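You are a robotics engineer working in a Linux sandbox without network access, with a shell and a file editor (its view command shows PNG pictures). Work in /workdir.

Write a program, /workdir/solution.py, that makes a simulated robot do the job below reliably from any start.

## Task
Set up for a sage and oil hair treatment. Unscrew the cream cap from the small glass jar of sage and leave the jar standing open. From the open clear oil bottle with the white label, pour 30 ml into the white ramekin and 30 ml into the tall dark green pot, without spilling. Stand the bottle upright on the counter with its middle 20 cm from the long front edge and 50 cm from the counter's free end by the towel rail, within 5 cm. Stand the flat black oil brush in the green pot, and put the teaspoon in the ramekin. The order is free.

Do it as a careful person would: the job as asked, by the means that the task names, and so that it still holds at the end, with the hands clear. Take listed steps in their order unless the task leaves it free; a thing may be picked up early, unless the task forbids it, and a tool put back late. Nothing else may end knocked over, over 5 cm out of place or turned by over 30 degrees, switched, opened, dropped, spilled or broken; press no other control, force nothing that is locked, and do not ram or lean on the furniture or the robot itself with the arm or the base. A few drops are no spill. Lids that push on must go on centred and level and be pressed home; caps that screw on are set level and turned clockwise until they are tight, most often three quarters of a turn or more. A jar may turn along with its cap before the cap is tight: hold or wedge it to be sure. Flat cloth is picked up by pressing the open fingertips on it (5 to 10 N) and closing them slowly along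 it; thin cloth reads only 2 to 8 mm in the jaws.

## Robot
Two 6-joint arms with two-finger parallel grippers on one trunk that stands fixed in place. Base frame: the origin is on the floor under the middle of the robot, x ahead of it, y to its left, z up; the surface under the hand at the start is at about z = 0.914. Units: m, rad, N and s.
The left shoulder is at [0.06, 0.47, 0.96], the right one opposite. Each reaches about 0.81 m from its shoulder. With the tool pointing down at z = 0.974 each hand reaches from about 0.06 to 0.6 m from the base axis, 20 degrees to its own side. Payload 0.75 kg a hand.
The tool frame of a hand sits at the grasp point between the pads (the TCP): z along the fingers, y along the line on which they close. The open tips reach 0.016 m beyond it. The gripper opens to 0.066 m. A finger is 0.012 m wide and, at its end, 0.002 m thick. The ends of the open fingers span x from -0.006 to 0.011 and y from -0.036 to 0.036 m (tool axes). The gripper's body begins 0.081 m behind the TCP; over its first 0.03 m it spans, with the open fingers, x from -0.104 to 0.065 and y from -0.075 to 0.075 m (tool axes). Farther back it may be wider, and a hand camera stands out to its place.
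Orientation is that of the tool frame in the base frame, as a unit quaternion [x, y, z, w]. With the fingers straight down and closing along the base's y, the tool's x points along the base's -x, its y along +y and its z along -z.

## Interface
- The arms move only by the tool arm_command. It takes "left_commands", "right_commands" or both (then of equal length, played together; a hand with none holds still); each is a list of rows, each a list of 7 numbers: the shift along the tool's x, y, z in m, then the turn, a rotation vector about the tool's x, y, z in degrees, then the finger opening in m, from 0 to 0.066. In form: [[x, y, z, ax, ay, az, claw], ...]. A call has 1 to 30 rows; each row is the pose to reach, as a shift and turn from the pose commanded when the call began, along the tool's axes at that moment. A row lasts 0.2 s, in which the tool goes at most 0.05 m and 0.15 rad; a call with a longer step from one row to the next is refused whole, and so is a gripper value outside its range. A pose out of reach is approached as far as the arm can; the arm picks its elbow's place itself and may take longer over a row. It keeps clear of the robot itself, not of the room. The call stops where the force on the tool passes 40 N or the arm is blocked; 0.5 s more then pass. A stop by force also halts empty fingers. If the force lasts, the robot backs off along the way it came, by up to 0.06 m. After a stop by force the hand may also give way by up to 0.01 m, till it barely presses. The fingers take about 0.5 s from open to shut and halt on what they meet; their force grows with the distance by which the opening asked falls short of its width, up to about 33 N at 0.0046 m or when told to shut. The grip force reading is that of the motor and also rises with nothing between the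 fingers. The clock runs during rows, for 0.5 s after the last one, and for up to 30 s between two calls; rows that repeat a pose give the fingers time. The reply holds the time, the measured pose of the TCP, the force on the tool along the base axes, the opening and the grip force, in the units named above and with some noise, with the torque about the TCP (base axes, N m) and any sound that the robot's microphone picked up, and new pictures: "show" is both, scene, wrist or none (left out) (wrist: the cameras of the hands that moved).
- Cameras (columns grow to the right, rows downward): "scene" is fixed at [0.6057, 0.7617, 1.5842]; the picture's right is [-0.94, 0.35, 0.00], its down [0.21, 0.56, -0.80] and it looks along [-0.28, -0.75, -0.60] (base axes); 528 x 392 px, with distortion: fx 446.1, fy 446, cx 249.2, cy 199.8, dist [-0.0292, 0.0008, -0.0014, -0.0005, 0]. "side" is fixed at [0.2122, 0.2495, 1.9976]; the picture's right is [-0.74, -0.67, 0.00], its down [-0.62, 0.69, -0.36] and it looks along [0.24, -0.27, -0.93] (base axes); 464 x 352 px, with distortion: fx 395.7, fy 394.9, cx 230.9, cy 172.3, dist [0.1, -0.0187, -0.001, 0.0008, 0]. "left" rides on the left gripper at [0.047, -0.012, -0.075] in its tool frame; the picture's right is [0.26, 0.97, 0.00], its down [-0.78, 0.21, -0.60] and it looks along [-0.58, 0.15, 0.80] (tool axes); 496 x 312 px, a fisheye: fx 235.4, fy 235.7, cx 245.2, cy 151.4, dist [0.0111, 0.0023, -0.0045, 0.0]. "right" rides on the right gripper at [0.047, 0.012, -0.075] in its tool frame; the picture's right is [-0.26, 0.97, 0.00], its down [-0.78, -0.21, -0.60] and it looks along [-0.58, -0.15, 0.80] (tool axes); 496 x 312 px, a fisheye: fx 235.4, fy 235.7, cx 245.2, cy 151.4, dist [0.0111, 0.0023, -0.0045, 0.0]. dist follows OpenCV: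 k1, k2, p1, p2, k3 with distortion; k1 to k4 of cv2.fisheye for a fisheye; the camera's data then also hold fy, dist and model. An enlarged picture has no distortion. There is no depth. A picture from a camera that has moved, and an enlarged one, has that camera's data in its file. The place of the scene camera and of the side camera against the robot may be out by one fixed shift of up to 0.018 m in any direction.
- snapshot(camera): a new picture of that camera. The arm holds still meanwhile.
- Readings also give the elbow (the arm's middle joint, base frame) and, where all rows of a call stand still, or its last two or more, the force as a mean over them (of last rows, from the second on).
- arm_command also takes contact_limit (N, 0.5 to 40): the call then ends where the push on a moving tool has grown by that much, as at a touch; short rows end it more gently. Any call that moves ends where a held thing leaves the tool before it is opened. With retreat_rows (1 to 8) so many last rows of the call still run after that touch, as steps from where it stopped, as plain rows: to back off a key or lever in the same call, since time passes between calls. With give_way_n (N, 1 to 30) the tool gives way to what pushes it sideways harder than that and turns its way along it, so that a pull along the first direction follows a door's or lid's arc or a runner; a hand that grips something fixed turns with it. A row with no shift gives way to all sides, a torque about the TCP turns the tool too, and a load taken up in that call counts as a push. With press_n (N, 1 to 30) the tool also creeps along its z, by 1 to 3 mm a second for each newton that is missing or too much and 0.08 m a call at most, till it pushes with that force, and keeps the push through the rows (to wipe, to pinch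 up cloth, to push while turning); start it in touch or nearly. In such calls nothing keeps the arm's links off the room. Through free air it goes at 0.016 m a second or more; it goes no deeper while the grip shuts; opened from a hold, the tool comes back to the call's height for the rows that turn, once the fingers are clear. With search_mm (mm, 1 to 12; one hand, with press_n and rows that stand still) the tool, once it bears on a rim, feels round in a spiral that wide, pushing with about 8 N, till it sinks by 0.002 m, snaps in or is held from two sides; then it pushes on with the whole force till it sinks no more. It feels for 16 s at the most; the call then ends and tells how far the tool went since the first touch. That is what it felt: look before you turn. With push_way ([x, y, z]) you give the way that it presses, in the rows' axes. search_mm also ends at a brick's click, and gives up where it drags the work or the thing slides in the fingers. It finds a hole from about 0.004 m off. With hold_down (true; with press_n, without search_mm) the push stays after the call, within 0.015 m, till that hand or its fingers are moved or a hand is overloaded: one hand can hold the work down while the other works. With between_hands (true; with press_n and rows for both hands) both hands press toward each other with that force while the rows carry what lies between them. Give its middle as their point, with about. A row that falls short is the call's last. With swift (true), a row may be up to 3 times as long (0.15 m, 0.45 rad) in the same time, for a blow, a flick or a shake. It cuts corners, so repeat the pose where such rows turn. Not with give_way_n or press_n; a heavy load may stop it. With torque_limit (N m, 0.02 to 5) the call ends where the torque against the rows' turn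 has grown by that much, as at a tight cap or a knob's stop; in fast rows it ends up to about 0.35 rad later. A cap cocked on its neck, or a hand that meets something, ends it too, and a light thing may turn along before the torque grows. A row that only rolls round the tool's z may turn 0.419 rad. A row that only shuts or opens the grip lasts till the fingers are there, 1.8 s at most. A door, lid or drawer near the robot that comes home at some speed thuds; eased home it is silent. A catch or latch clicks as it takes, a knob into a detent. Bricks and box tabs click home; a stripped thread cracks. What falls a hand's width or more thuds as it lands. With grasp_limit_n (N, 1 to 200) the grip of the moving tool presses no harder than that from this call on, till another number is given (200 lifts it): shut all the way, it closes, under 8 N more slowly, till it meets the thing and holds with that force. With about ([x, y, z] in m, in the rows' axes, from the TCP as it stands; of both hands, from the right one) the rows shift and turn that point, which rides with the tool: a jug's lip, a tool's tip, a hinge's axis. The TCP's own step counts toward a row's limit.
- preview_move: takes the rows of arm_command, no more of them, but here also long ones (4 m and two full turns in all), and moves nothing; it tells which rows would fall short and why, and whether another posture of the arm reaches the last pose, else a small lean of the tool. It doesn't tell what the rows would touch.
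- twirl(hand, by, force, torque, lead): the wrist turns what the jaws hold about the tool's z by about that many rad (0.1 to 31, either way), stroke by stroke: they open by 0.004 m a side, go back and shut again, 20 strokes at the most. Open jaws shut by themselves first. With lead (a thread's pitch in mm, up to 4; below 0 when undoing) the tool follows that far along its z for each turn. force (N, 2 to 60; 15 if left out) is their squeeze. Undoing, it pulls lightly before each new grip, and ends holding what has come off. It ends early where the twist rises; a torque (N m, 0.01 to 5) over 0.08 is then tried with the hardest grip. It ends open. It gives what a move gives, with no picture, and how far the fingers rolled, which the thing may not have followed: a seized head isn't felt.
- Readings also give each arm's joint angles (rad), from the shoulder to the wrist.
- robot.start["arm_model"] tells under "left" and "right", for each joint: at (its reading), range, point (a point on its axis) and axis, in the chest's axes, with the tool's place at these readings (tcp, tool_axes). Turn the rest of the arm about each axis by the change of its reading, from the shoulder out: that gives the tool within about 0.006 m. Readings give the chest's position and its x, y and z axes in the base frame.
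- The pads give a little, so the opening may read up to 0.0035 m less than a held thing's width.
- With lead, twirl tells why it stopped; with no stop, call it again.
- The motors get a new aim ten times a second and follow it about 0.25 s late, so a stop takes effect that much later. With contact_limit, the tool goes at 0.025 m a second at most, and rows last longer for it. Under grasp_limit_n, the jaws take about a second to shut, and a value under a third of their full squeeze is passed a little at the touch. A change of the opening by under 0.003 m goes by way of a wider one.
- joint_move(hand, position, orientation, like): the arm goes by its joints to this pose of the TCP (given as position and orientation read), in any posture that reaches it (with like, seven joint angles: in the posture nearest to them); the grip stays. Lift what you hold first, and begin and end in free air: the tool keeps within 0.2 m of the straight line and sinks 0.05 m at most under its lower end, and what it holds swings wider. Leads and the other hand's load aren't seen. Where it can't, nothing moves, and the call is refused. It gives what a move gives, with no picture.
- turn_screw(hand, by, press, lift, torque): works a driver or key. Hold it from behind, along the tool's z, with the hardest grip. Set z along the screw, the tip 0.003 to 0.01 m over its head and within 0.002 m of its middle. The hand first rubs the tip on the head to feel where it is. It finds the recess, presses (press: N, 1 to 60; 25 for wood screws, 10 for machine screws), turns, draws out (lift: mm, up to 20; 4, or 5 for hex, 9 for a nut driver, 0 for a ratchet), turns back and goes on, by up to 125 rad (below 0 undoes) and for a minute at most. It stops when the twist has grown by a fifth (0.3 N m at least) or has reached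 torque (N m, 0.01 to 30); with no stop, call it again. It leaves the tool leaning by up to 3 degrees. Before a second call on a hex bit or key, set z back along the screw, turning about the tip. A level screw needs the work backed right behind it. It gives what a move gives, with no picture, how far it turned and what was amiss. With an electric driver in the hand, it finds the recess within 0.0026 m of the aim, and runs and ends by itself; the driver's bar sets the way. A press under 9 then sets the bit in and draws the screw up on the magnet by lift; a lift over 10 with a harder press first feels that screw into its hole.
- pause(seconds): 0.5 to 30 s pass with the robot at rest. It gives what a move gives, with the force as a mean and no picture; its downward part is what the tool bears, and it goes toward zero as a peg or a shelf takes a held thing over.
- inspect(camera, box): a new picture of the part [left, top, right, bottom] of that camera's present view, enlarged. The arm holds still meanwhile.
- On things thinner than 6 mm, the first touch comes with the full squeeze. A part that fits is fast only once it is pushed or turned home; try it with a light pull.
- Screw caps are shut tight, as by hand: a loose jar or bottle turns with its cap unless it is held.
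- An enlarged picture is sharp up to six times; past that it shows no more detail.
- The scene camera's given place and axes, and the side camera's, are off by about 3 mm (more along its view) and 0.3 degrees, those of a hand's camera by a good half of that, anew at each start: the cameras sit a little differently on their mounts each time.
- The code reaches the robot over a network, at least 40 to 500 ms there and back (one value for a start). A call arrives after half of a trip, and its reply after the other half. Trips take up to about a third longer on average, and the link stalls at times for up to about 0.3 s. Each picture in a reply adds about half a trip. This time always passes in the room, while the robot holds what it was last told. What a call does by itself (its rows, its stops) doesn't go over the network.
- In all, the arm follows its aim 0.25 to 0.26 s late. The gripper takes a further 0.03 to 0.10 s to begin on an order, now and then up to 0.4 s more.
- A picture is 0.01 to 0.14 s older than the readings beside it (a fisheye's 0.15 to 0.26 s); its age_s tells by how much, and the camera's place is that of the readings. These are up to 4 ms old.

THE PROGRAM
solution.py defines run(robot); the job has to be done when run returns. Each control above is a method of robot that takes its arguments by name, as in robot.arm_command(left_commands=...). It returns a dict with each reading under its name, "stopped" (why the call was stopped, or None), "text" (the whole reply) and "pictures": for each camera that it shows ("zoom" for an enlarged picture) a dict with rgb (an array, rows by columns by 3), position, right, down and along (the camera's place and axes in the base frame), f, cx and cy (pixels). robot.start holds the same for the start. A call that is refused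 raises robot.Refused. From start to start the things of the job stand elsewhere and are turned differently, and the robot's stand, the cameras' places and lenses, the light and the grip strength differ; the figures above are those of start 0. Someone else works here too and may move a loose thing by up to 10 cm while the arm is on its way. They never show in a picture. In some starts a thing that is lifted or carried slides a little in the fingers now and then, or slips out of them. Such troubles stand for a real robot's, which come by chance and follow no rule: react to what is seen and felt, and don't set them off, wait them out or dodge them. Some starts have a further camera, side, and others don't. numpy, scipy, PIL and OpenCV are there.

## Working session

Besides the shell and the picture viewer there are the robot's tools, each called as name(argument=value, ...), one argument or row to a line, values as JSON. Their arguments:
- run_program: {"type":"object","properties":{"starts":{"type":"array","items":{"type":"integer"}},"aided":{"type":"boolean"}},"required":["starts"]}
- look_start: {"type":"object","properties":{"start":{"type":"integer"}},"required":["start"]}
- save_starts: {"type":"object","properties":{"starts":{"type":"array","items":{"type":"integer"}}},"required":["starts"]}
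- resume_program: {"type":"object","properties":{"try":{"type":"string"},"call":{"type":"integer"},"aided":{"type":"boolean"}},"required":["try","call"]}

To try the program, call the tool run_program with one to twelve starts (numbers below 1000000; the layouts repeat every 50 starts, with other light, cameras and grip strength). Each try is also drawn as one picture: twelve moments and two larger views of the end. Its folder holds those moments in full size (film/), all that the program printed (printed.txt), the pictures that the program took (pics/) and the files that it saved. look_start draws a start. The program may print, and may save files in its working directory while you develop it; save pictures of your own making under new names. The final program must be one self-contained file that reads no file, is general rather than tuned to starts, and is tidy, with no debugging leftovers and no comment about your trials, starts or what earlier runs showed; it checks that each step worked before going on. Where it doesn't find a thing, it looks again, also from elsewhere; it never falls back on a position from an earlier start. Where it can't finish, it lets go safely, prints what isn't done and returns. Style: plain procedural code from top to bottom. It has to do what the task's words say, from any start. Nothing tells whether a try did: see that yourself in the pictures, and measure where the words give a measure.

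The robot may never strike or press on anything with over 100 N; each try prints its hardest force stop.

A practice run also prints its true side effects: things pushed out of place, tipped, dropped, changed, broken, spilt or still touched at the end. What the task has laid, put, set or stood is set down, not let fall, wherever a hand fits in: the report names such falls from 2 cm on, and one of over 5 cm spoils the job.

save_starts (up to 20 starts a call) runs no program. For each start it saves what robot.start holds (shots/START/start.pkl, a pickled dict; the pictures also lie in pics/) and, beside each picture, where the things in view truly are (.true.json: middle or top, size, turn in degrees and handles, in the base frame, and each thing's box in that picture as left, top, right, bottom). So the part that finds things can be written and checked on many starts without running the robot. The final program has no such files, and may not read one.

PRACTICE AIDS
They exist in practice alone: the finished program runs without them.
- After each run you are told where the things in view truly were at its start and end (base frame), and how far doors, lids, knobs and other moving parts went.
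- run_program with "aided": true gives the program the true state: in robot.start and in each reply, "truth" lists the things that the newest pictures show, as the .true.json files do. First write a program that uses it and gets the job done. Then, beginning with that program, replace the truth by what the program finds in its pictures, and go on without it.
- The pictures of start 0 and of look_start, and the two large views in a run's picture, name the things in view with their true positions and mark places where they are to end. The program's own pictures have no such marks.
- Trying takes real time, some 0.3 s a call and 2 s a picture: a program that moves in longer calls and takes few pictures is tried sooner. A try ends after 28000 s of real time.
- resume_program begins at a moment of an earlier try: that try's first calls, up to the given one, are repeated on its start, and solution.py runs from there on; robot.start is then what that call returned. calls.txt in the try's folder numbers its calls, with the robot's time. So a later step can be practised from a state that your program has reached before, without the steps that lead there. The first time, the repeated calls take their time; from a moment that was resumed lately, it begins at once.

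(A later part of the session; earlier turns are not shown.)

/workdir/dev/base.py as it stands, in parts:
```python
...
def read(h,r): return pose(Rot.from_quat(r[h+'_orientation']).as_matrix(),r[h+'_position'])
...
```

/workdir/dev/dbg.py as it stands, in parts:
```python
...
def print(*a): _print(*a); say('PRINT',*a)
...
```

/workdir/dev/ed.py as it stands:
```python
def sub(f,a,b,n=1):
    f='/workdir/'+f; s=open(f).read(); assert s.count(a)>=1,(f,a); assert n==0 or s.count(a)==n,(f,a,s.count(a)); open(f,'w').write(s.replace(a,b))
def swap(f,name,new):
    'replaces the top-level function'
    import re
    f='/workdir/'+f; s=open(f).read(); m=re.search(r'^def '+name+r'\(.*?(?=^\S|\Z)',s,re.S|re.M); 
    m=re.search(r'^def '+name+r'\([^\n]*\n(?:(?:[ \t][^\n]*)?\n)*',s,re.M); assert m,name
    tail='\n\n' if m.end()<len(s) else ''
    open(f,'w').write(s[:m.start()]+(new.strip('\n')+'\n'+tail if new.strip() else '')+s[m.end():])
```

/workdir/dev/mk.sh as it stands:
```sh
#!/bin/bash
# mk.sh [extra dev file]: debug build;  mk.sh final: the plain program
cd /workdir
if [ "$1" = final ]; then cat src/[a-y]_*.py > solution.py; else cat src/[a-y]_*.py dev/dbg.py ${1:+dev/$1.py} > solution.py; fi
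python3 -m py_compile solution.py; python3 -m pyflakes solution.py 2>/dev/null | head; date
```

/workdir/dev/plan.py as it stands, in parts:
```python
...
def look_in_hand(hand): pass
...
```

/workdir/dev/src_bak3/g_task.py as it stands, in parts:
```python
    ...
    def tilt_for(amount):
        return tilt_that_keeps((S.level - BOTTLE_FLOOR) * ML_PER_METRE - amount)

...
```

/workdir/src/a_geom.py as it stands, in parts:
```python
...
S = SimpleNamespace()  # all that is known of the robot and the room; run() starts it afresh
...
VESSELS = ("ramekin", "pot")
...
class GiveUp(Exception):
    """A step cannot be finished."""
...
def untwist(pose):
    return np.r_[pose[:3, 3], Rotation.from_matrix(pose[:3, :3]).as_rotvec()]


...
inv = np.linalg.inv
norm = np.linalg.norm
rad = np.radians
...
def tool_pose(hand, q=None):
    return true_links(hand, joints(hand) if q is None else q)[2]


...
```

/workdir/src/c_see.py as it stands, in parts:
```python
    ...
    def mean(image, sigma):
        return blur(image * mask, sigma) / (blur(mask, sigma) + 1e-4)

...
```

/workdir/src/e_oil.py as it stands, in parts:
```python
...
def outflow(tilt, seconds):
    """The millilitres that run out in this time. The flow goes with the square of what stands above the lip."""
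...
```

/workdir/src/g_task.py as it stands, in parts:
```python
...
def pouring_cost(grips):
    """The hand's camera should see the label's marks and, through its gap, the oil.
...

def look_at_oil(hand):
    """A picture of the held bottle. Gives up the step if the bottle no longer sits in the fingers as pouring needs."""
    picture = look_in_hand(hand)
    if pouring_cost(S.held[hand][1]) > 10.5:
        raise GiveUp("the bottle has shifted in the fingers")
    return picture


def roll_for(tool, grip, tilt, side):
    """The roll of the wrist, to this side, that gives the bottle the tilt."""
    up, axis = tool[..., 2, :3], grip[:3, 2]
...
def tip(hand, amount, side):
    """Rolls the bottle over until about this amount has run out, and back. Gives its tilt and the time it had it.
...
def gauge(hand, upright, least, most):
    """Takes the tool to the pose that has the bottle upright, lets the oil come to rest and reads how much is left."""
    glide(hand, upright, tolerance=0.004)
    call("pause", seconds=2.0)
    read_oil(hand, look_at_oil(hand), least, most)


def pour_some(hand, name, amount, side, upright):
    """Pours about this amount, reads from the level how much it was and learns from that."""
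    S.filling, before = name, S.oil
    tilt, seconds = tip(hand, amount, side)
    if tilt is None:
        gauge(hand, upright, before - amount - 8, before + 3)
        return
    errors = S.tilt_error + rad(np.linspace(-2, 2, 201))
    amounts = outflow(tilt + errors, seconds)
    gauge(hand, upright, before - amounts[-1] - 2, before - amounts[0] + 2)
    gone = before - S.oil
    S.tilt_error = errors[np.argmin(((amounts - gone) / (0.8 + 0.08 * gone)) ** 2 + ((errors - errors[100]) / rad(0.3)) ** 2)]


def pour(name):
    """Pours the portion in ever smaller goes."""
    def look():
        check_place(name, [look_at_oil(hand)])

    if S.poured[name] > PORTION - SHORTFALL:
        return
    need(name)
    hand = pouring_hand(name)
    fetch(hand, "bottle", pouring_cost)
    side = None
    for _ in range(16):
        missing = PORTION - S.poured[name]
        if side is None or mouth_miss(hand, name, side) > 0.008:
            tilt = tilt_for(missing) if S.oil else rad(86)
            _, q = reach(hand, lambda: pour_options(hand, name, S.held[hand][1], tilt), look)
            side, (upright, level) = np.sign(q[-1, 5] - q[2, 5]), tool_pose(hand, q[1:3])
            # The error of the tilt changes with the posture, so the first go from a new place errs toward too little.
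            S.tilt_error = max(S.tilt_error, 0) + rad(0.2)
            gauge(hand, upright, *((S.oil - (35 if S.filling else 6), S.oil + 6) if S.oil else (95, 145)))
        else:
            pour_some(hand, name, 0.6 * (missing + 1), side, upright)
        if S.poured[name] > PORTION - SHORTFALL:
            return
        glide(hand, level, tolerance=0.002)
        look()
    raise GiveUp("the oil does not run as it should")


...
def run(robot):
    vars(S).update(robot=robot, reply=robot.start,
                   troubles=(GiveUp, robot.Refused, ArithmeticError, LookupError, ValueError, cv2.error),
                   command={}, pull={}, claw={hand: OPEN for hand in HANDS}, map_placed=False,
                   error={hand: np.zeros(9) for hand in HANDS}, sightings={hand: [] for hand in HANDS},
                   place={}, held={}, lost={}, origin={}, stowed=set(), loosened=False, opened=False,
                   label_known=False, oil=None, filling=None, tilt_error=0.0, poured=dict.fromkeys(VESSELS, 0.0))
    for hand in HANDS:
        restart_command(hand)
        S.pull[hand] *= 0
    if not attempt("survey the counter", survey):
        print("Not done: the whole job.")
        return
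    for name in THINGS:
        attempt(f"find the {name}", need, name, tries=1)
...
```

View /workdir/v/a.png

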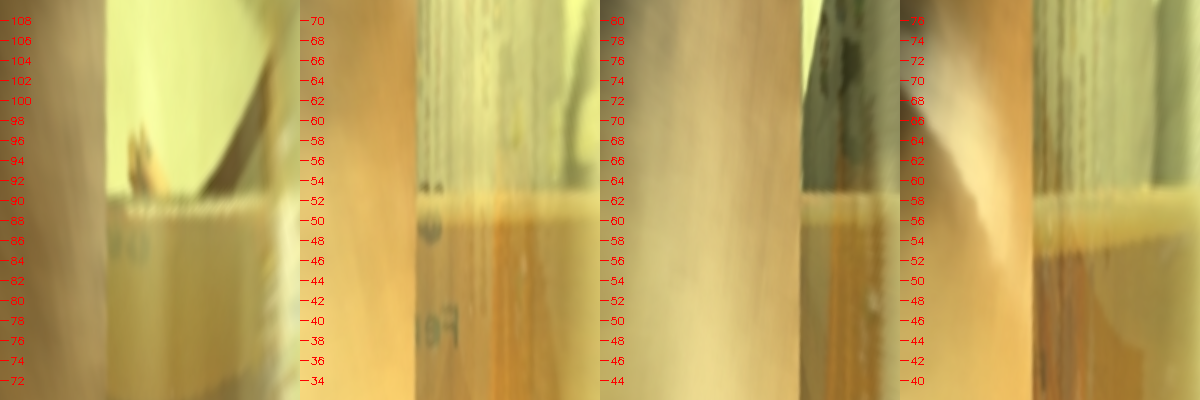

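```bash
cd /workdir && python3 - <<'E'
exec(open('/workdir/dev/ed.py').read())
swap('src/g_task.py','look_at_oil','''def look_at_oil(hand):
    """A picture of the held bottle. Gives up the step if the bottle no longer sits in the fingers as pouring needs."""
    grip = S.held[hand][1]
    picture = look_in_hand(hand)
    change = untwist(inv(grip) @ S.held[hand][1])
    S.tilt_known &= bool(norm(change[:3]) < 0.003 and norm(change[3:5]) < rad(1.5))
    if pouring_cost(S.held[hand][1]) > 10.5:
        raise GiveUp("the bottle has shifted in the fingers")
    return picture
''')
swap('src/g_task.py','pour_some','''def pour_some(hand, name, amount, side, upright):
    """Pours about this amount, reads from the level how much it was and learns from that.

    The error of the tilt changes with the posture and the grip, so the first go after a change errs toward too little.
    """
    S.filling, before, learnt, spread = name, S.oil, S.tilt_error, rad(0.3)
    if not S.tilt_known:
        caution = rad(np.interp(amount, [5, 12], [0.9, 0.2]))
        S.tilt_error, spread = max(learnt, 0) + caution, max(spread, 0.6 * caution)
    tilt, seconds = tip(hand, amount, side)
    S.tilt_known = tilt is not None
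    if tilt is None:
        S.tilt_error = learnt
        gauge(hand, upright, before - amount - 8, before + 3)
        return
    errors = S.tilt_error + rad(np.linspace(-2, 2, 201))
    amounts = outflow(tilt + errors, seconds)
    gauge(hand, upright, before - amounts[-1] - 2, before - amounts[0] + 2)
    gone = before - S.oil
    S.tilt_error = errors[np.argmin(((amounts - gone) / (0.8 + 0.08 * gone)) ** 2 + ((errors - errors[100]) / spread) ** 2)]
''')
sub('src/g_task.py','''            side, (upright, level) = np.sign(q[-1, 5] - q[2, 5]), tool_pose(hand, q[1:3])
            # The error of the tilt changes with the posture, so the first go from a new place errs toward too little.
            S.tilt_error = max(S.tilt_error, 0) + rad(0.2)
''','''            side, (upright, level), S.tilt_known = np.sign(q[-1, 5] - q[2, 5]), tool_pose(hand, q[1:3]), False
''')
sub('src/g_task.py','''label_known=False, oil=None, filling=None, tilt_error=0.0, poured=dict.fromkeys(VESSELS, 0.0))''',
'''label_known=False, oil=None, filling=None, poured=dict.fromkeys(VESSELS, 0.0),
                   tilt_error=0.0, tilt_known=False)''')
E
diff dev/src_bak15/g_task.py src/g_task.py; grep -n "def untwist" -A6 src/a_geom.py; sed -n 1,200p dev/dbg.py | grep -n "tilt\|pour\|LEVEL"; cat dev/x_slide.py; cat dev/plan.py | head -80
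```

```text
221a222
>     grip = S.held[hand][1]
222a224,225
>     change = untwist(inv(grip) @ S.held[hand][1])
>     S.tilt_known &= bool(norm(change[:3]) < 0.003 and norm(change[3:5]) < rad(1.5))
299,300c302,309
<     """Pours about this amount, reads from the level how much it was and learns from that."""
<     S.filling, before = name, S.oil
---
>     """Pours about this amount, reads from the level how much it was and learns from that.
> 
>     The error of the tilt changes with the posture and the grip, so the first go after a change errs toward too little.
>     """
>     S.filling, before, learnt, spread = name, S.oil, S.tilt_error, rad(0.3)
>     if not S.tilt_known:
>         caution = rad(np.interp(amount, [5, 12], [0.9, 0.2]))
>         S.tilt_error, spread = max(learnt, 0) + caution, max(spread, 0.6 * caution)
301a311
>     S.tilt_known = tilt is not None
302a313
>         S.tilt_error = learnt
309c320
<     S.tilt_error = errors[np.argmin(((amounts - gone) / (0.8 + 0.08 * gone)) ** 2 + ((errors - errors[100]) / rad(0.3)) ** 2)]
---
>     S.tilt_error = errors[np.argmin(((amounts - gone) / (0.8 + 0.08 * gone)) ** 2 + ((errors - errors[100]) / spread) ** 2)]
328c339
<             side, (upright, level) = np.sign(q[-1, 5] - q[2, 5]), tool_pose(hand, q[1:3])
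---
>             side, (upright, level), S.tilt_known = np.sign(q[-1, 5] - q[2, 5]), tool_pose(hand, q[1:3]), False
575c586,587
<                    label_known=False, oil=None, filling=None, tilt_error=0.0, poured=dict.fromkeys(VESSELS, 0.0))
---
>                    label_known=False, oil=None, filling=None, poured=dict.fromkeys(VESSELS, 0.0),
>                    tilt_error=0.0, tilt_known=False)
59:def untwist(pose):
60-    return np.r_[pose[:3, 3], Rotation.from_matrix(pose[:3, :3]).as_rotvec()]
61-
62-
63-def apply(pose, points):
64-    return np.asarray(points) @ np.swapaxes(pose[..., :3, :3], -1, -2) + pose[..., None, :3, 3]
65-
41:    return f"true{((c-t['centre'])*1000).round().astype(int).tolist()} yaw{np.degrees(wrap(np.arctan2(pose[1,0],pose[0,0])-rad(t['yaw']))):.0f} tilt{np.degrees(np.arccos(np.clip(pose[2,2],-1,1))):.0f}/{t.get('tilt')}"
59:wrapped('oil_level',lambda b,r,p,pose,low,high: say('LEVEL',r,low,high,'window',np.degrees(window_angle(inv(p['pose']@inv(p['mount']))@pose))))
60:wrapped('tip',lambda b,r,hand,amount,side: say('TIP',hand,amount,f'{np.degrees(tilt_for(amount)):.2f} {np.degrees(r[0] or 0):.2f}',r[1] or 'SHIFTED' ,'miss',mouth_miss(hand,S.filling,side)*1e3,np.degrees(joints(hand)).round(1)))
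61:wrapped('pour_some',lambda b,r,hand,name,amount,side,u: say('POURED',name,f"want {amount:.1f} got {b['oil']-S.oil:.1f} sum {S.poured[name]:.1f} left {S.oil:.1f} e {np.degrees(S.tilt_error):.2f}"))
94:    TXT.append(f'real {_time.time()-t0:.0f} cpu {_time.process_time():.0f} poured {S.poured}')
SKIP=('the pot','teaspoon','jar','brush')
FAKED=[0]
_lift=lift; _clear=clear_counter
def lift(hand):
    if S.held[hand][0]=='bottle' and FAKED[0]<2 and S.held[hand][1][2,2]>-.55:
        FAKED[0]+=1; held=S.held.pop(hand); fingers(hand,.06); glide(hand,shift(0,0,.038)@tool_pose(hand),step=.005); fingers(hand,0); S.held[hand]=held
        say('FAKE SLIDE',FAKED[0]); look_in_hand(hand)
    else: _lift(hand)
def clear_counter(hand):
    if FAKED[0]==1 and not DRAGGED: DRAGGED.append(1); return
    z=tool_pose(hand)[2,3]; _clear(hand)
    if tool_pose(hand)[2,3]!=z: say('RISE',(tool_pose(hand)[2,3]-z)*1e3)
DRAGGED=[]
# kinematic dry run of the task layer with perfect perception: python3 dev/plan.py first last [verbose]
exec(open('/workdir/dev/lib.py').read())
import time,io,contextlib,traceback
class Fake:
    class Refused(Exception): pass
    def __init__(s):
        s.start=pickle.load(open('/workdir/shots/0/start.pkl','rb'))
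        s.r={k:v for k,v in s.start.items() if k not in('pictures','arm_model')}; s.r['text']=''; s.calls=0; s.width=.04
        s.q={h:np.array(s.r[h+'_joint angles'])[[0,1,3,4,5,6]]*JOINT_SIGN[h] for h in HANDS}
    def arm_command(s,**kw):
        s.calls+=1
        for h in HANDS:
            rows=kw.get(h+'_commands')
            if not rows: continue
            assert len(rows)<=30
            T0=links(SHOULDER[h],s.q[h])[2]; P=T0
            for row in rows:
                T=T0@twist(np.r_[row[:3],np.radians(row[3:6])]); d=untwist(inv(P)@T); P=T
                assert norm(d[:3])<=.05 and norm(d[3:])<=.15,d
                s.q[h]=nearest(solve_links(SHOULDER[h],T),s.q[h]); assert not np.isnan(s.q[h]).any()
            s.r=dict(s.r); q=s.q[h]*JOINT_SIGN[h]; s.r[h+'_joint angles']=[q[0],q[1],0,*q[2:]]; s.r[h+'_position']=T[:3,3]; s.r[h+'_orientation']=Rotation.from_matrix(T[:3,:3]).as_quat()
            s.r[h+'_finger_gap']=rows[-1][6] or s.width; s.r['clock']+=.2*len(rows)+.5
        return s.r
    def pause(s,seconds): s.r['clock']+=seconds; return s.r
    def twirl(s,**kw): s.r['clock']+=20; return s.r
DEAD_BAND=DEAD_BAND*1e-9
def sag(q): return np.zeros(6)
def survey():
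    S.edge,S.end=L['edge'],L['end']
    for k,(x,y,yaw) in L['place'].items(): S.place[k]=shift(x,y,COUNTER)@spin(2,yaw*(k!='bottle'))
    if n>=50:
        rng=np.random.default_rng(n+1000); S.edge+=rng.normal(-.005,.004); S.end+=rng.normal(-.004,.002); d=np.r_[rng.normal(0,.004,2),0]
        for k in S.place: S.place[k]=shift(d+np.r_[rng.normal(0,.002,2),0])@S.place[k]
        for h in HANDS: S.error[h]=np.r_[rng.normal(0,1,6)*rad([.5,.5,.3,1.5,1.5,2]),rng.normal(0,.002,3)]
    if n>=1000:
        Ls=layouts()
        while True:
            S.place={}
            for k in THINGS:
                M=Ls[rng.integers(50)]; x,y,_=M['place'][k]; yaw=Ls[rng.integers(50)]['place'][k][2]+rng.normal(0,.15)
                new=shift(x-M['edge']+S.edge+rng.normal(0,.008),y-M['end']+S.end+rng.normal(0,.012),COUNTER)@spin(2,yaw*(k!='bottle')); b=placed_balls(k,new)
                S.edge+=1; gap=room_clearance(b[:,:3],b[:,3],{'counter':1}); S.edge-=1
                if gap<.018 or (b[:,0]+b[:,3]).max()>S.edge+.335 or (b[:,0]-b[:,3]).min()<S.edge or (b[:,1]+b[:,3]).max()>S.end: break
                S.place[k]=new
            else: break
    elif n>=100:
        k=THINGS[rng.integers(6)]; old=S.place.pop(k)
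        for _ in range(200):
            a,r=rng.uniform(0,6.28),rng.uniform(.03,.1); new=shift(r*np.cos(a),r*np.sin(a),0)@old; b=placed_balls(k,new)
            if room_clearance(b[:,:3],b[:,3],{'counter':1})>.008 and (b[:,0]-b[:,3]).min()>S.edge and (b[:,1]+b[:,3]).max()<S.end and (b[:,0]+b[:,3]).max()<S.edge+.3: break
        else: new=old
        S.place[k]=new; EV.append(f'[{k} {((new-old)[:2,3]*1000).round()}]')
def look_at(name,hand):
    S.robot.width=WIDTH[name]-.002
    if name=='bottle' and not S.label_known: S.label_known=True; S.place[name]=S.place[name]@spin(2,YAW)
def look_in_hand(hand): pass
def look_over(): pass
def look_again(): pass
def hand_picture(hand): pass
def close_ups(pose): return []
def track(name,p): return True
def read_oil(hand,p,least,most):
    left=120 if S.oil is None else (least+most)/2 if S.filling else S.oil
    if S.filling: S.poured[S.filling]+=S.oil-left
    S.oil,S.filling=left,None
def touch_down(hand,pose): glide(hand,pose)
def leaning_in(name,v,p): return S.place[name],1
def check_place(n,p=()): pass
def see_bristles(h,p): return True
if os.environ.get('ONLY'):
    _att=attempt
    def attempt(text,step,*a,**k):
        if text.startswith('stand the bottle'): S.place['bottle']=shift(bottle_goal())
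        return _att(text,step,*a,**k) if os.environ['ONLY'] in text or 'survey' in text else True
_reach=reach
def reach(hand,plan,look,claw=None):
    n=[0]
    def lk(): n[0]+=1; look()
    b,q=_reach(hand,plan,lk,claw); who=sys._getframe(1).f_code.co_name
    if who=='hover': who=sys._getframe(3).f_code.co_name
```

```bash
cd /workdir && export OMP_NUM_THREADS=1 OPENBLAS_NUM_THREADS=1; cat > dev/mc.py <<'E'
exec(open('/workdir/dev/lib.py').read())
src=open('/workdir/dev/src_bak15/g_task.py').read(); new=pour_some
exec('def pour_some'+src.split('def pour_some')[1].split('\n\n\ndef ')[0]); old=pour_some
W={}
def tip(hand,amount,side):
    r=W['rng']; W['n']+=1
    if r.random()<W['p']:
        W['e']+=rad(r.normal(.3,.7)); W['moved']=True
        if r.random()<.5: return None,None
    tilt=tilt_for(amount)+rad(r.normal(0,.15)); times=np.arange(.5,3.6,.1); sec=times[np.abs(outflow(tilt+S.tilt_error,times)-amount).argmin()]
    keep=S.oil; S.oil=W['oil']; W['oil']-=float(outflow(tilt+W['e']+rad(r.normal(0,.12)),sec)); S.oil=keep
    return tilt,sec
def gauge(hand,u,lo,hi):
    if W.pop('moved',False): S.tilt_known=False
    left=np.clip(W['oil']+W['rng'].normal(0,.5),lo,hi)
    if S.filling: S.poured[S.filling]+=S.oil-left
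    S.oil,S.filling=left,None
for p in(0,.2):
  for f in(old,new):
    R=[]
    for k in range(150):
        r=np.random.default_rng(k); W.update(rng=r,n=0,p=p,e=rad(r.normal(0,.6)),oil=120.); vars(S).update(oil=120.,filling=None,poured={'a':0.},tilt_error=rad(.2)*(f is old),tilt_known=False)
        while S.poured['a']<=28.5 and W['n']<16: f(0,'a',.6*(31-S.poured['a']),0,0)
        R.append((120-W['oil'],W['n']))
    R=np.array(R); print(p,'old' if f is old else 'new',np.percentile(R[:,0],[0,10,50,90,97,100]).round(1),(R[:,0]>33).mean().round(3),R[:,1].mean().round(1),R[:,1].max(),flush=True)
E
(timeout 100 python3 dev/plan.py 13 14 | cut -c1-400 &  timeout 100 python3 dev/mc.py; wait)
```

```text
0 old [27.6 28.3 29.4 30.6 31.4 34.5] 0.007 3.5 5.0
0 new [27.6 28.3 29.4 30.6 31.4 34.5] 0.007 3.5 5.0
0.2 old [27.6 28.4 29.7 32.1 35.  39. ] 0.073 3.8 10.0
0.2 new [27.1 28.2 29.3 31.2 32.4 39. ] 0.013 4.7 16.0
13 418s 47c Rg_bottle:11.8 Rset_aside:1.7 Rg_bottle:0.8 Rpour:5.5 Rset_aside:9.0 Lg_bottle:0.8 Lset_aside:1.8 Lg_bottle:0.8 Lpour:1.8 Lset_aside:2.1 Rg_bottle:0.8 Rstand_bot:0.8 Lg_spoon:1.1 Lstow:0.5 Rg_jar:0.0 Rtake_cap_:1.7 Lg_jar:1.2 Rg_jar:0.0 Rset_aside:0.2 Rg_open ja:0.0 Rreturn_ja:0.0 Lg_brush:0.3 Lstow:0.0 Poured, by the level in the bottle: 33.8 ml into the ramekin, 33.0 ml into the pot.
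14 383s 27c Rg_bottle:0.8 Rset_aside:2.1 Lg_bottle:0.8 Lpour:4.8 Lpour:1.8 Lset_aside:2.0 Rg_bottle:0.8 Rstand_bot:0.8 Rg_spoon:7.3 Rstow:3.5 Rg_jar:0.0 Rtake_cap_:1.8 Lg_jar:1.2 Rg_jar:0.0 Rset_aside:0.2 Rg_open ja:0.1 Rreturn_ja:0.0 Lg_brush:1.5 Lstow:0.0 Poured, by the level in the bottle: 33.8 ml into the ramekin, 33.0 ml into the pot. All done. 
```

```bash
cd /workdir && export OMP_NUM_THREADS=1 OPENBLAS_NUM_THREADS=1; python3 - <<'E'
exec(open('/workdir/dev/ed.py').read())
sub('src/g_task.py','''    if not S.tilt_known:
''','''    if not S.tilt_known and not S.fell_short:
''')
sub('src/g_task.py','''    gone = before - S.oil
''','''    gone = before - S.oil
    S.fell_short = gone < 0.5 * amount
''')
sub('src/g_task.py','tilt_error=0.0, tilt_known=False)','tilt_error=0.0, tilt_known=False, fell_short=False)')
sub('dev/mc.py','tilt_known=False)\n','tilt_known=False,fell_short=False)\n')
sub('dev/mc.py',"if W.pop('moved',False):","if W.pop('moved',False) or W['noisy']:")
sub('dev/mc.py',"for p in(0,.2):","for p,W['noisy'] in((0,0),(.2,0),(0,1),(.2,1)):")
sub('dev/mc.py',"for f in(old,new):","for f in(new,):")
E
timeout 200 python3 dev/mc.py
```

```text
0 new [27.6 28.3 29.4 30.6 31.4 34.5] 0.007 3.5 5.0
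0.2 new [27.6 28.3 29.5 31.4 32.5 39. ] 0.013 4.4 16.0
0 new [27.6 28.  28.9 30.  30.7 31.1] 0.0 7.5 16.0
0.2 new [27.  28.2 29.3 32.2 34.  48.6] 0.073 7.7 16.0
```

```bash
cd /workdir && export OMP_NUM_THREADS=1 OPENBLAS_NUM_THREADS=1; cat > dev/mc2.py <<'E'
exec(open('/workdir/dev/mc.py').read().split('for p,W[')[0])
import inspect
base='def pour_some'+open('/workdir/src/g_task.py').read().split('def pour_some')[1].split('\n\n\ndef ')[0]
_z=np.arange(60,115,.1)
V={'0.9':base,'0.9+abort':base.replace('S.tilt_error = learnt','S.tilt_error, S.fell_short = learnt, False'),'0.6+abort':base.replace('S.tilt_error = learnt','S.tilt_error, S.fell_short = learnt, False').replace('[0.9, 0.2]','[0.6, 0.2]').replace('0.6 * caution','0.8 * caution'),
 '0.7wide':base.replace('S.tilt_error = learnt','S.tilt_error, S.fell_short = learnt, False').replace('[0.9, 0.2]','[0.7, 0.2]').replace('0.6 * caution','caution')}
for name in list(V)[int(sys.argv[1])::2]:
  exec(V[name]); f=pour_some
  for p,W['noisy'] in((.25,0),(0,1),(.25,1)):
    R=[]
    for k in range(400):
        r=np.random.default_rng(k); W.update(rng=r,n=0,p=p,e=rad(r.normal(0,.6)),oil=120.); vars(S).update(oil=120.,filling=None,poured={'a':0.},tilt_error=0,tilt_known=False,fell_short=False)
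        while S.poured['a']<=28.5 and W['n']<30: f(0,'a',.6*(31-S.poured['a']),0,0)
        R.append((120-W['oil'],W['n']))
    R=np.array(R); print(name,p,W['noisy'],np.percentile(R[:,0],[0,10,50,90,97,100]).round(1),(R[:,0]>33).mean().round(3),(R[:,0]>35).mean().round(3),R[:,1].mean().round(1),R[:,1].max(),flush=True)
E
(timeout 150 python3 dev/mc2.py 0 > v/o1.txt & timeout 150 python3 dev/mc2.py 1 > v/o2.txt; wait); cat v/o1.txt v/o2.txt
```

```text
0.9 0.25 0 [27.5 28.5 29.7 31.8 35.6 39. ] 0.06 0.038 4.2 13.0
0.9 0 1 [27.  28.1 28.9 30.  30.6 31.1] 0.0 0.0 7.0 23.0
0.9 0.25 1 [27.  28.2 29.3 32.8 35.  48.6] 0.092 0.032 6.8 30.0
0.6+abort 0.25 0 [27.6 28.5 29.7 32.2 35.7 39. ] 0.062 0.038 4.1 16.0
0.6+abort 0 1 [27.3 28.2 29.  30.  30.5 31.4] 0.0 0.0 5.8 14.0
0.6+abort 0.25 1 [26.4 28.3 29.3 32.1 34.9 45.6] 0.06 0.03 6.4 30.0
0.9+abort 0.25 0 [27.5 28.4 29.7 31.9 35.6 39. ] 0.062 0.038 4.3 17.0
0.9+abort 0 1 [27.  28.1 28.9 30.  30.6 31.1] 0.0 0.0 7.0 23.0
0.9+abort 0.25 1 [26.1 28.1 29.2 31.5 33.9 43.4] 0.058 0.015 7.5 30.0
0.7wide 0.25 0 [27.6 28.5 29.7 32.  35.6 39. ] 0.058 0.035 4.1 16.0
0.7wide 0 1 [27.5 28.2 28.9 30.  30.6 31.4] 0.0 0.0 5.8 14.0
0.7wide 0.25 1 [26.5 28.3 29.3 31.9 35.  45.3] 0.058 0.032 6.4 30.0
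```

```bash
cd /workdir && export OMP_NUM_THREADS=1 OPENBLAS_NUM_THREADS=1; python3 - <<'E'
exec(open('/workdir/dev/ed.py').read())
swap('src/g_task.py','pour_some','''def pour_some(hand, name, amount, side, upright):
    """Pours about this amount, reads from the level how much it was and learns from that.

    The error of the tilt changes with the posture and the grip, so the first go after a change errs toward too little.
    """
    S.filling, before, learnt, spread = name, S.oil, S.tilt_error, rad(0.3)
    if not S.tilt_known and not S.fell_short:
        caution = rad(np.interp(amount, [5, 12], [0.7, 0.2]))
        S.tilt_error, spread = max(learnt, 0) + caution, max(spread, caution)
    tilt, seconds = tip(hand, amount, side)
    S.tilt_known, S.fell_short = tilt is not None, False
    if tilt is None:
        S.tilt_error = learnt
        gauge(hand, upright, before - amount - 8, before + 3)
        return
    errors = S.tilt_error + rad(np.linspace(-2, 2, 201))
    amounts = outflow(tilt + errors, seconds)
    gauge(hand, upright, before - amounts[-1] - 2, before - amounts[0] + 2)
    gone = before - S.oil
    S.fell_short = gone < 0.5 * amount
    S.tilt_error = errors[np.argmin(((amounts - gone) / (0.8 + 0.08 * gone)) ** 2 + ((errors - errors[100]) / spread) ** 2)]
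''')
sub('src/g_task.py','''            side, (upright, level), S.tilt_known = np.sign(q[-1, 5] - q[2, 5]), tool_pose(hand, q[1:3]), False
''','''            side, (upright, level) = np.sign(q[-1, 5] - q[2, 5]), tool_pose(hand, q[1:3])
            S.tilt_known = S.fell_short = False
''')
E
diff dev/src_bak15/g_task.py src/g_task.py | grep -c '^[<>]'; (timeout 100 python3 dev/plan.py 13 13 | cut -c1-500 & timeout 100 python3 dev/plan.py 3 3 | cut -c1-500; wait); bash dev/mk.sh final; awk 'length>130' solution.py | wc -l; cp solution.py dev/final_037.py; md5sum solution.py; cp -r src dev/src_bak16; cat runs/036_start636/printed.txt; grep -n "def recover" -A18 solution.py | head -5; grep -n "def reachable" -B2 -A40 src/b_move.py
```

```text
22
3 377s 31c Rg_bottle:1.3* Rpour:4.1 Rset_aside:2.0 Lg_bottle:0.8 Lpour:1.8 Lset_aside:2.2 Rg_bottle:0.8 Rstand_bot:0.8 Rg_spoon:2.7 Rstow:2.4 Rg_jar:0.0 Rtake_cap_:1.8 Lg_jar:1.2 Rg_jar:0.1 Rset_aside:0.2 Rg_open ja:0.0 Rreturn_ja:0.0 Lg_brush:0.2 Lstow:0.0 Poured, by the level in the bottle: 33.8 ml into the ramekin, 33.0 ml into the pot. All done. 
13 418s 44c Rg_bottle:11.8 Rset_aside:1.7 Rg_bottle:0.8 Rpour:5.5 Rset_aside:9.0 Lg_bottle:0.8 Lset_aside:1.8 Lg_bottle:0.8 Lpour:1.8 Lset_aside:2.1 Rg_bottle:0.8 Rstand_bot:0.8 Lg_spoon:1.1 Lstow:0.5 Rg_jar:0.0 Rtake_cap_:1.7 Lg_jar:1.2 Rg_jar:0.0 Rset_aside:0.2 Rg_open ja:0.0 Rreturn_ja:0.0 Lg_brush:0.3 Lstow:0.0 Poured, by the level in the bottle: 33.8 ml into the ramekin, 33.0 ml into the pot. All done. 
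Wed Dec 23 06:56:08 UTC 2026
0
6f83cf245d64bf78659bee66423fb811  solution.py
While trying to pour 30 ml into the ramekin: the bottle has shifted in the fingers.
While trying to pour 30 ml into the pot: the bottle has shifted in the fingers.
The right hand cannot be drawn back: a straight move is out of reach.
Poured, by the level in the bottle: 29.6 ml into the ramekin, 30.6 ml into the pot.
All done.
2098:def recover():
2099-    """Sets down what the hands hold and draws them back."""
2100-    for hand in HANDS[::-1]:
2101-        for first in (True, False, False):
2102-            try:
92-
93-
94:def reachable(hand, pose):
95-    return within_limits(nearest(postures(hand, pose), joints(hand)), rad(1))
96-
97-
98-def clear_counter(hand):
99-    """Raises the hand straight up if its load has slid down so far that it would drag on the counter."""
100-    name, grip = S.held[hand]
101-    balls = placed_balls(name, tool_pose(hand) @ grip)
102-    room = (balls[:, 2] - balls[:, 3]).min() - COUNTER
103-    raised = shift(0, 0, 0.022 - room) @ tool_pose(hand)
104-    if room < 0.009 and reachable(hand, raised):
105-        glide(hand, raised, step=0.005, tolerance=0.005)
106-
107-
108-def travel(hand, goal, claw=None, tolerance=0.004):
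109-    """Takes the arm through free space to the readings `goal`. With a load, a stop ends it, to let the caller look."""
110-    gap = S.reply[hand + "_finger_gap"] if claw is None else claw
111-    load = S.held.get(hand)
112-    if load:
113-        clear_counter(hand)
114-    for attempt in range(4):
115-        route = find_route(hand, joints(hand), goal, gap, load)
116-        if route is None:
117-            raise GiveUp(f"the {hand} arm finds no free way")
118-        done = follow(hand, paced(hand, joints(hand), route, (0.13 if load else 0.18) / (1 + attempt)), claw)
119-        check_grip(hand)
120-        if done:
121-            settle(hand, goal, tolerance)
122-        if load or (done and np.abs(joints(hand) - goal).max() < rad(6)):
123-            return
124-    raise GiveUp(f"the {hand} arm is held up")
125-
126-
127-def glide(hand, pose, step=0.008, tolerance=0.0015, rounds=6):
128-    """Moves the tool in a straight line to the pose."""
129-    for _ in range(3):
130-        path = straight(hand, joints(hand), pose, step)
131-        done = follow(hand, path)
132-        check_grip(hand)
133-        if done:
134-            return settle(hand, path[-1], tolerance, rounds)
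```

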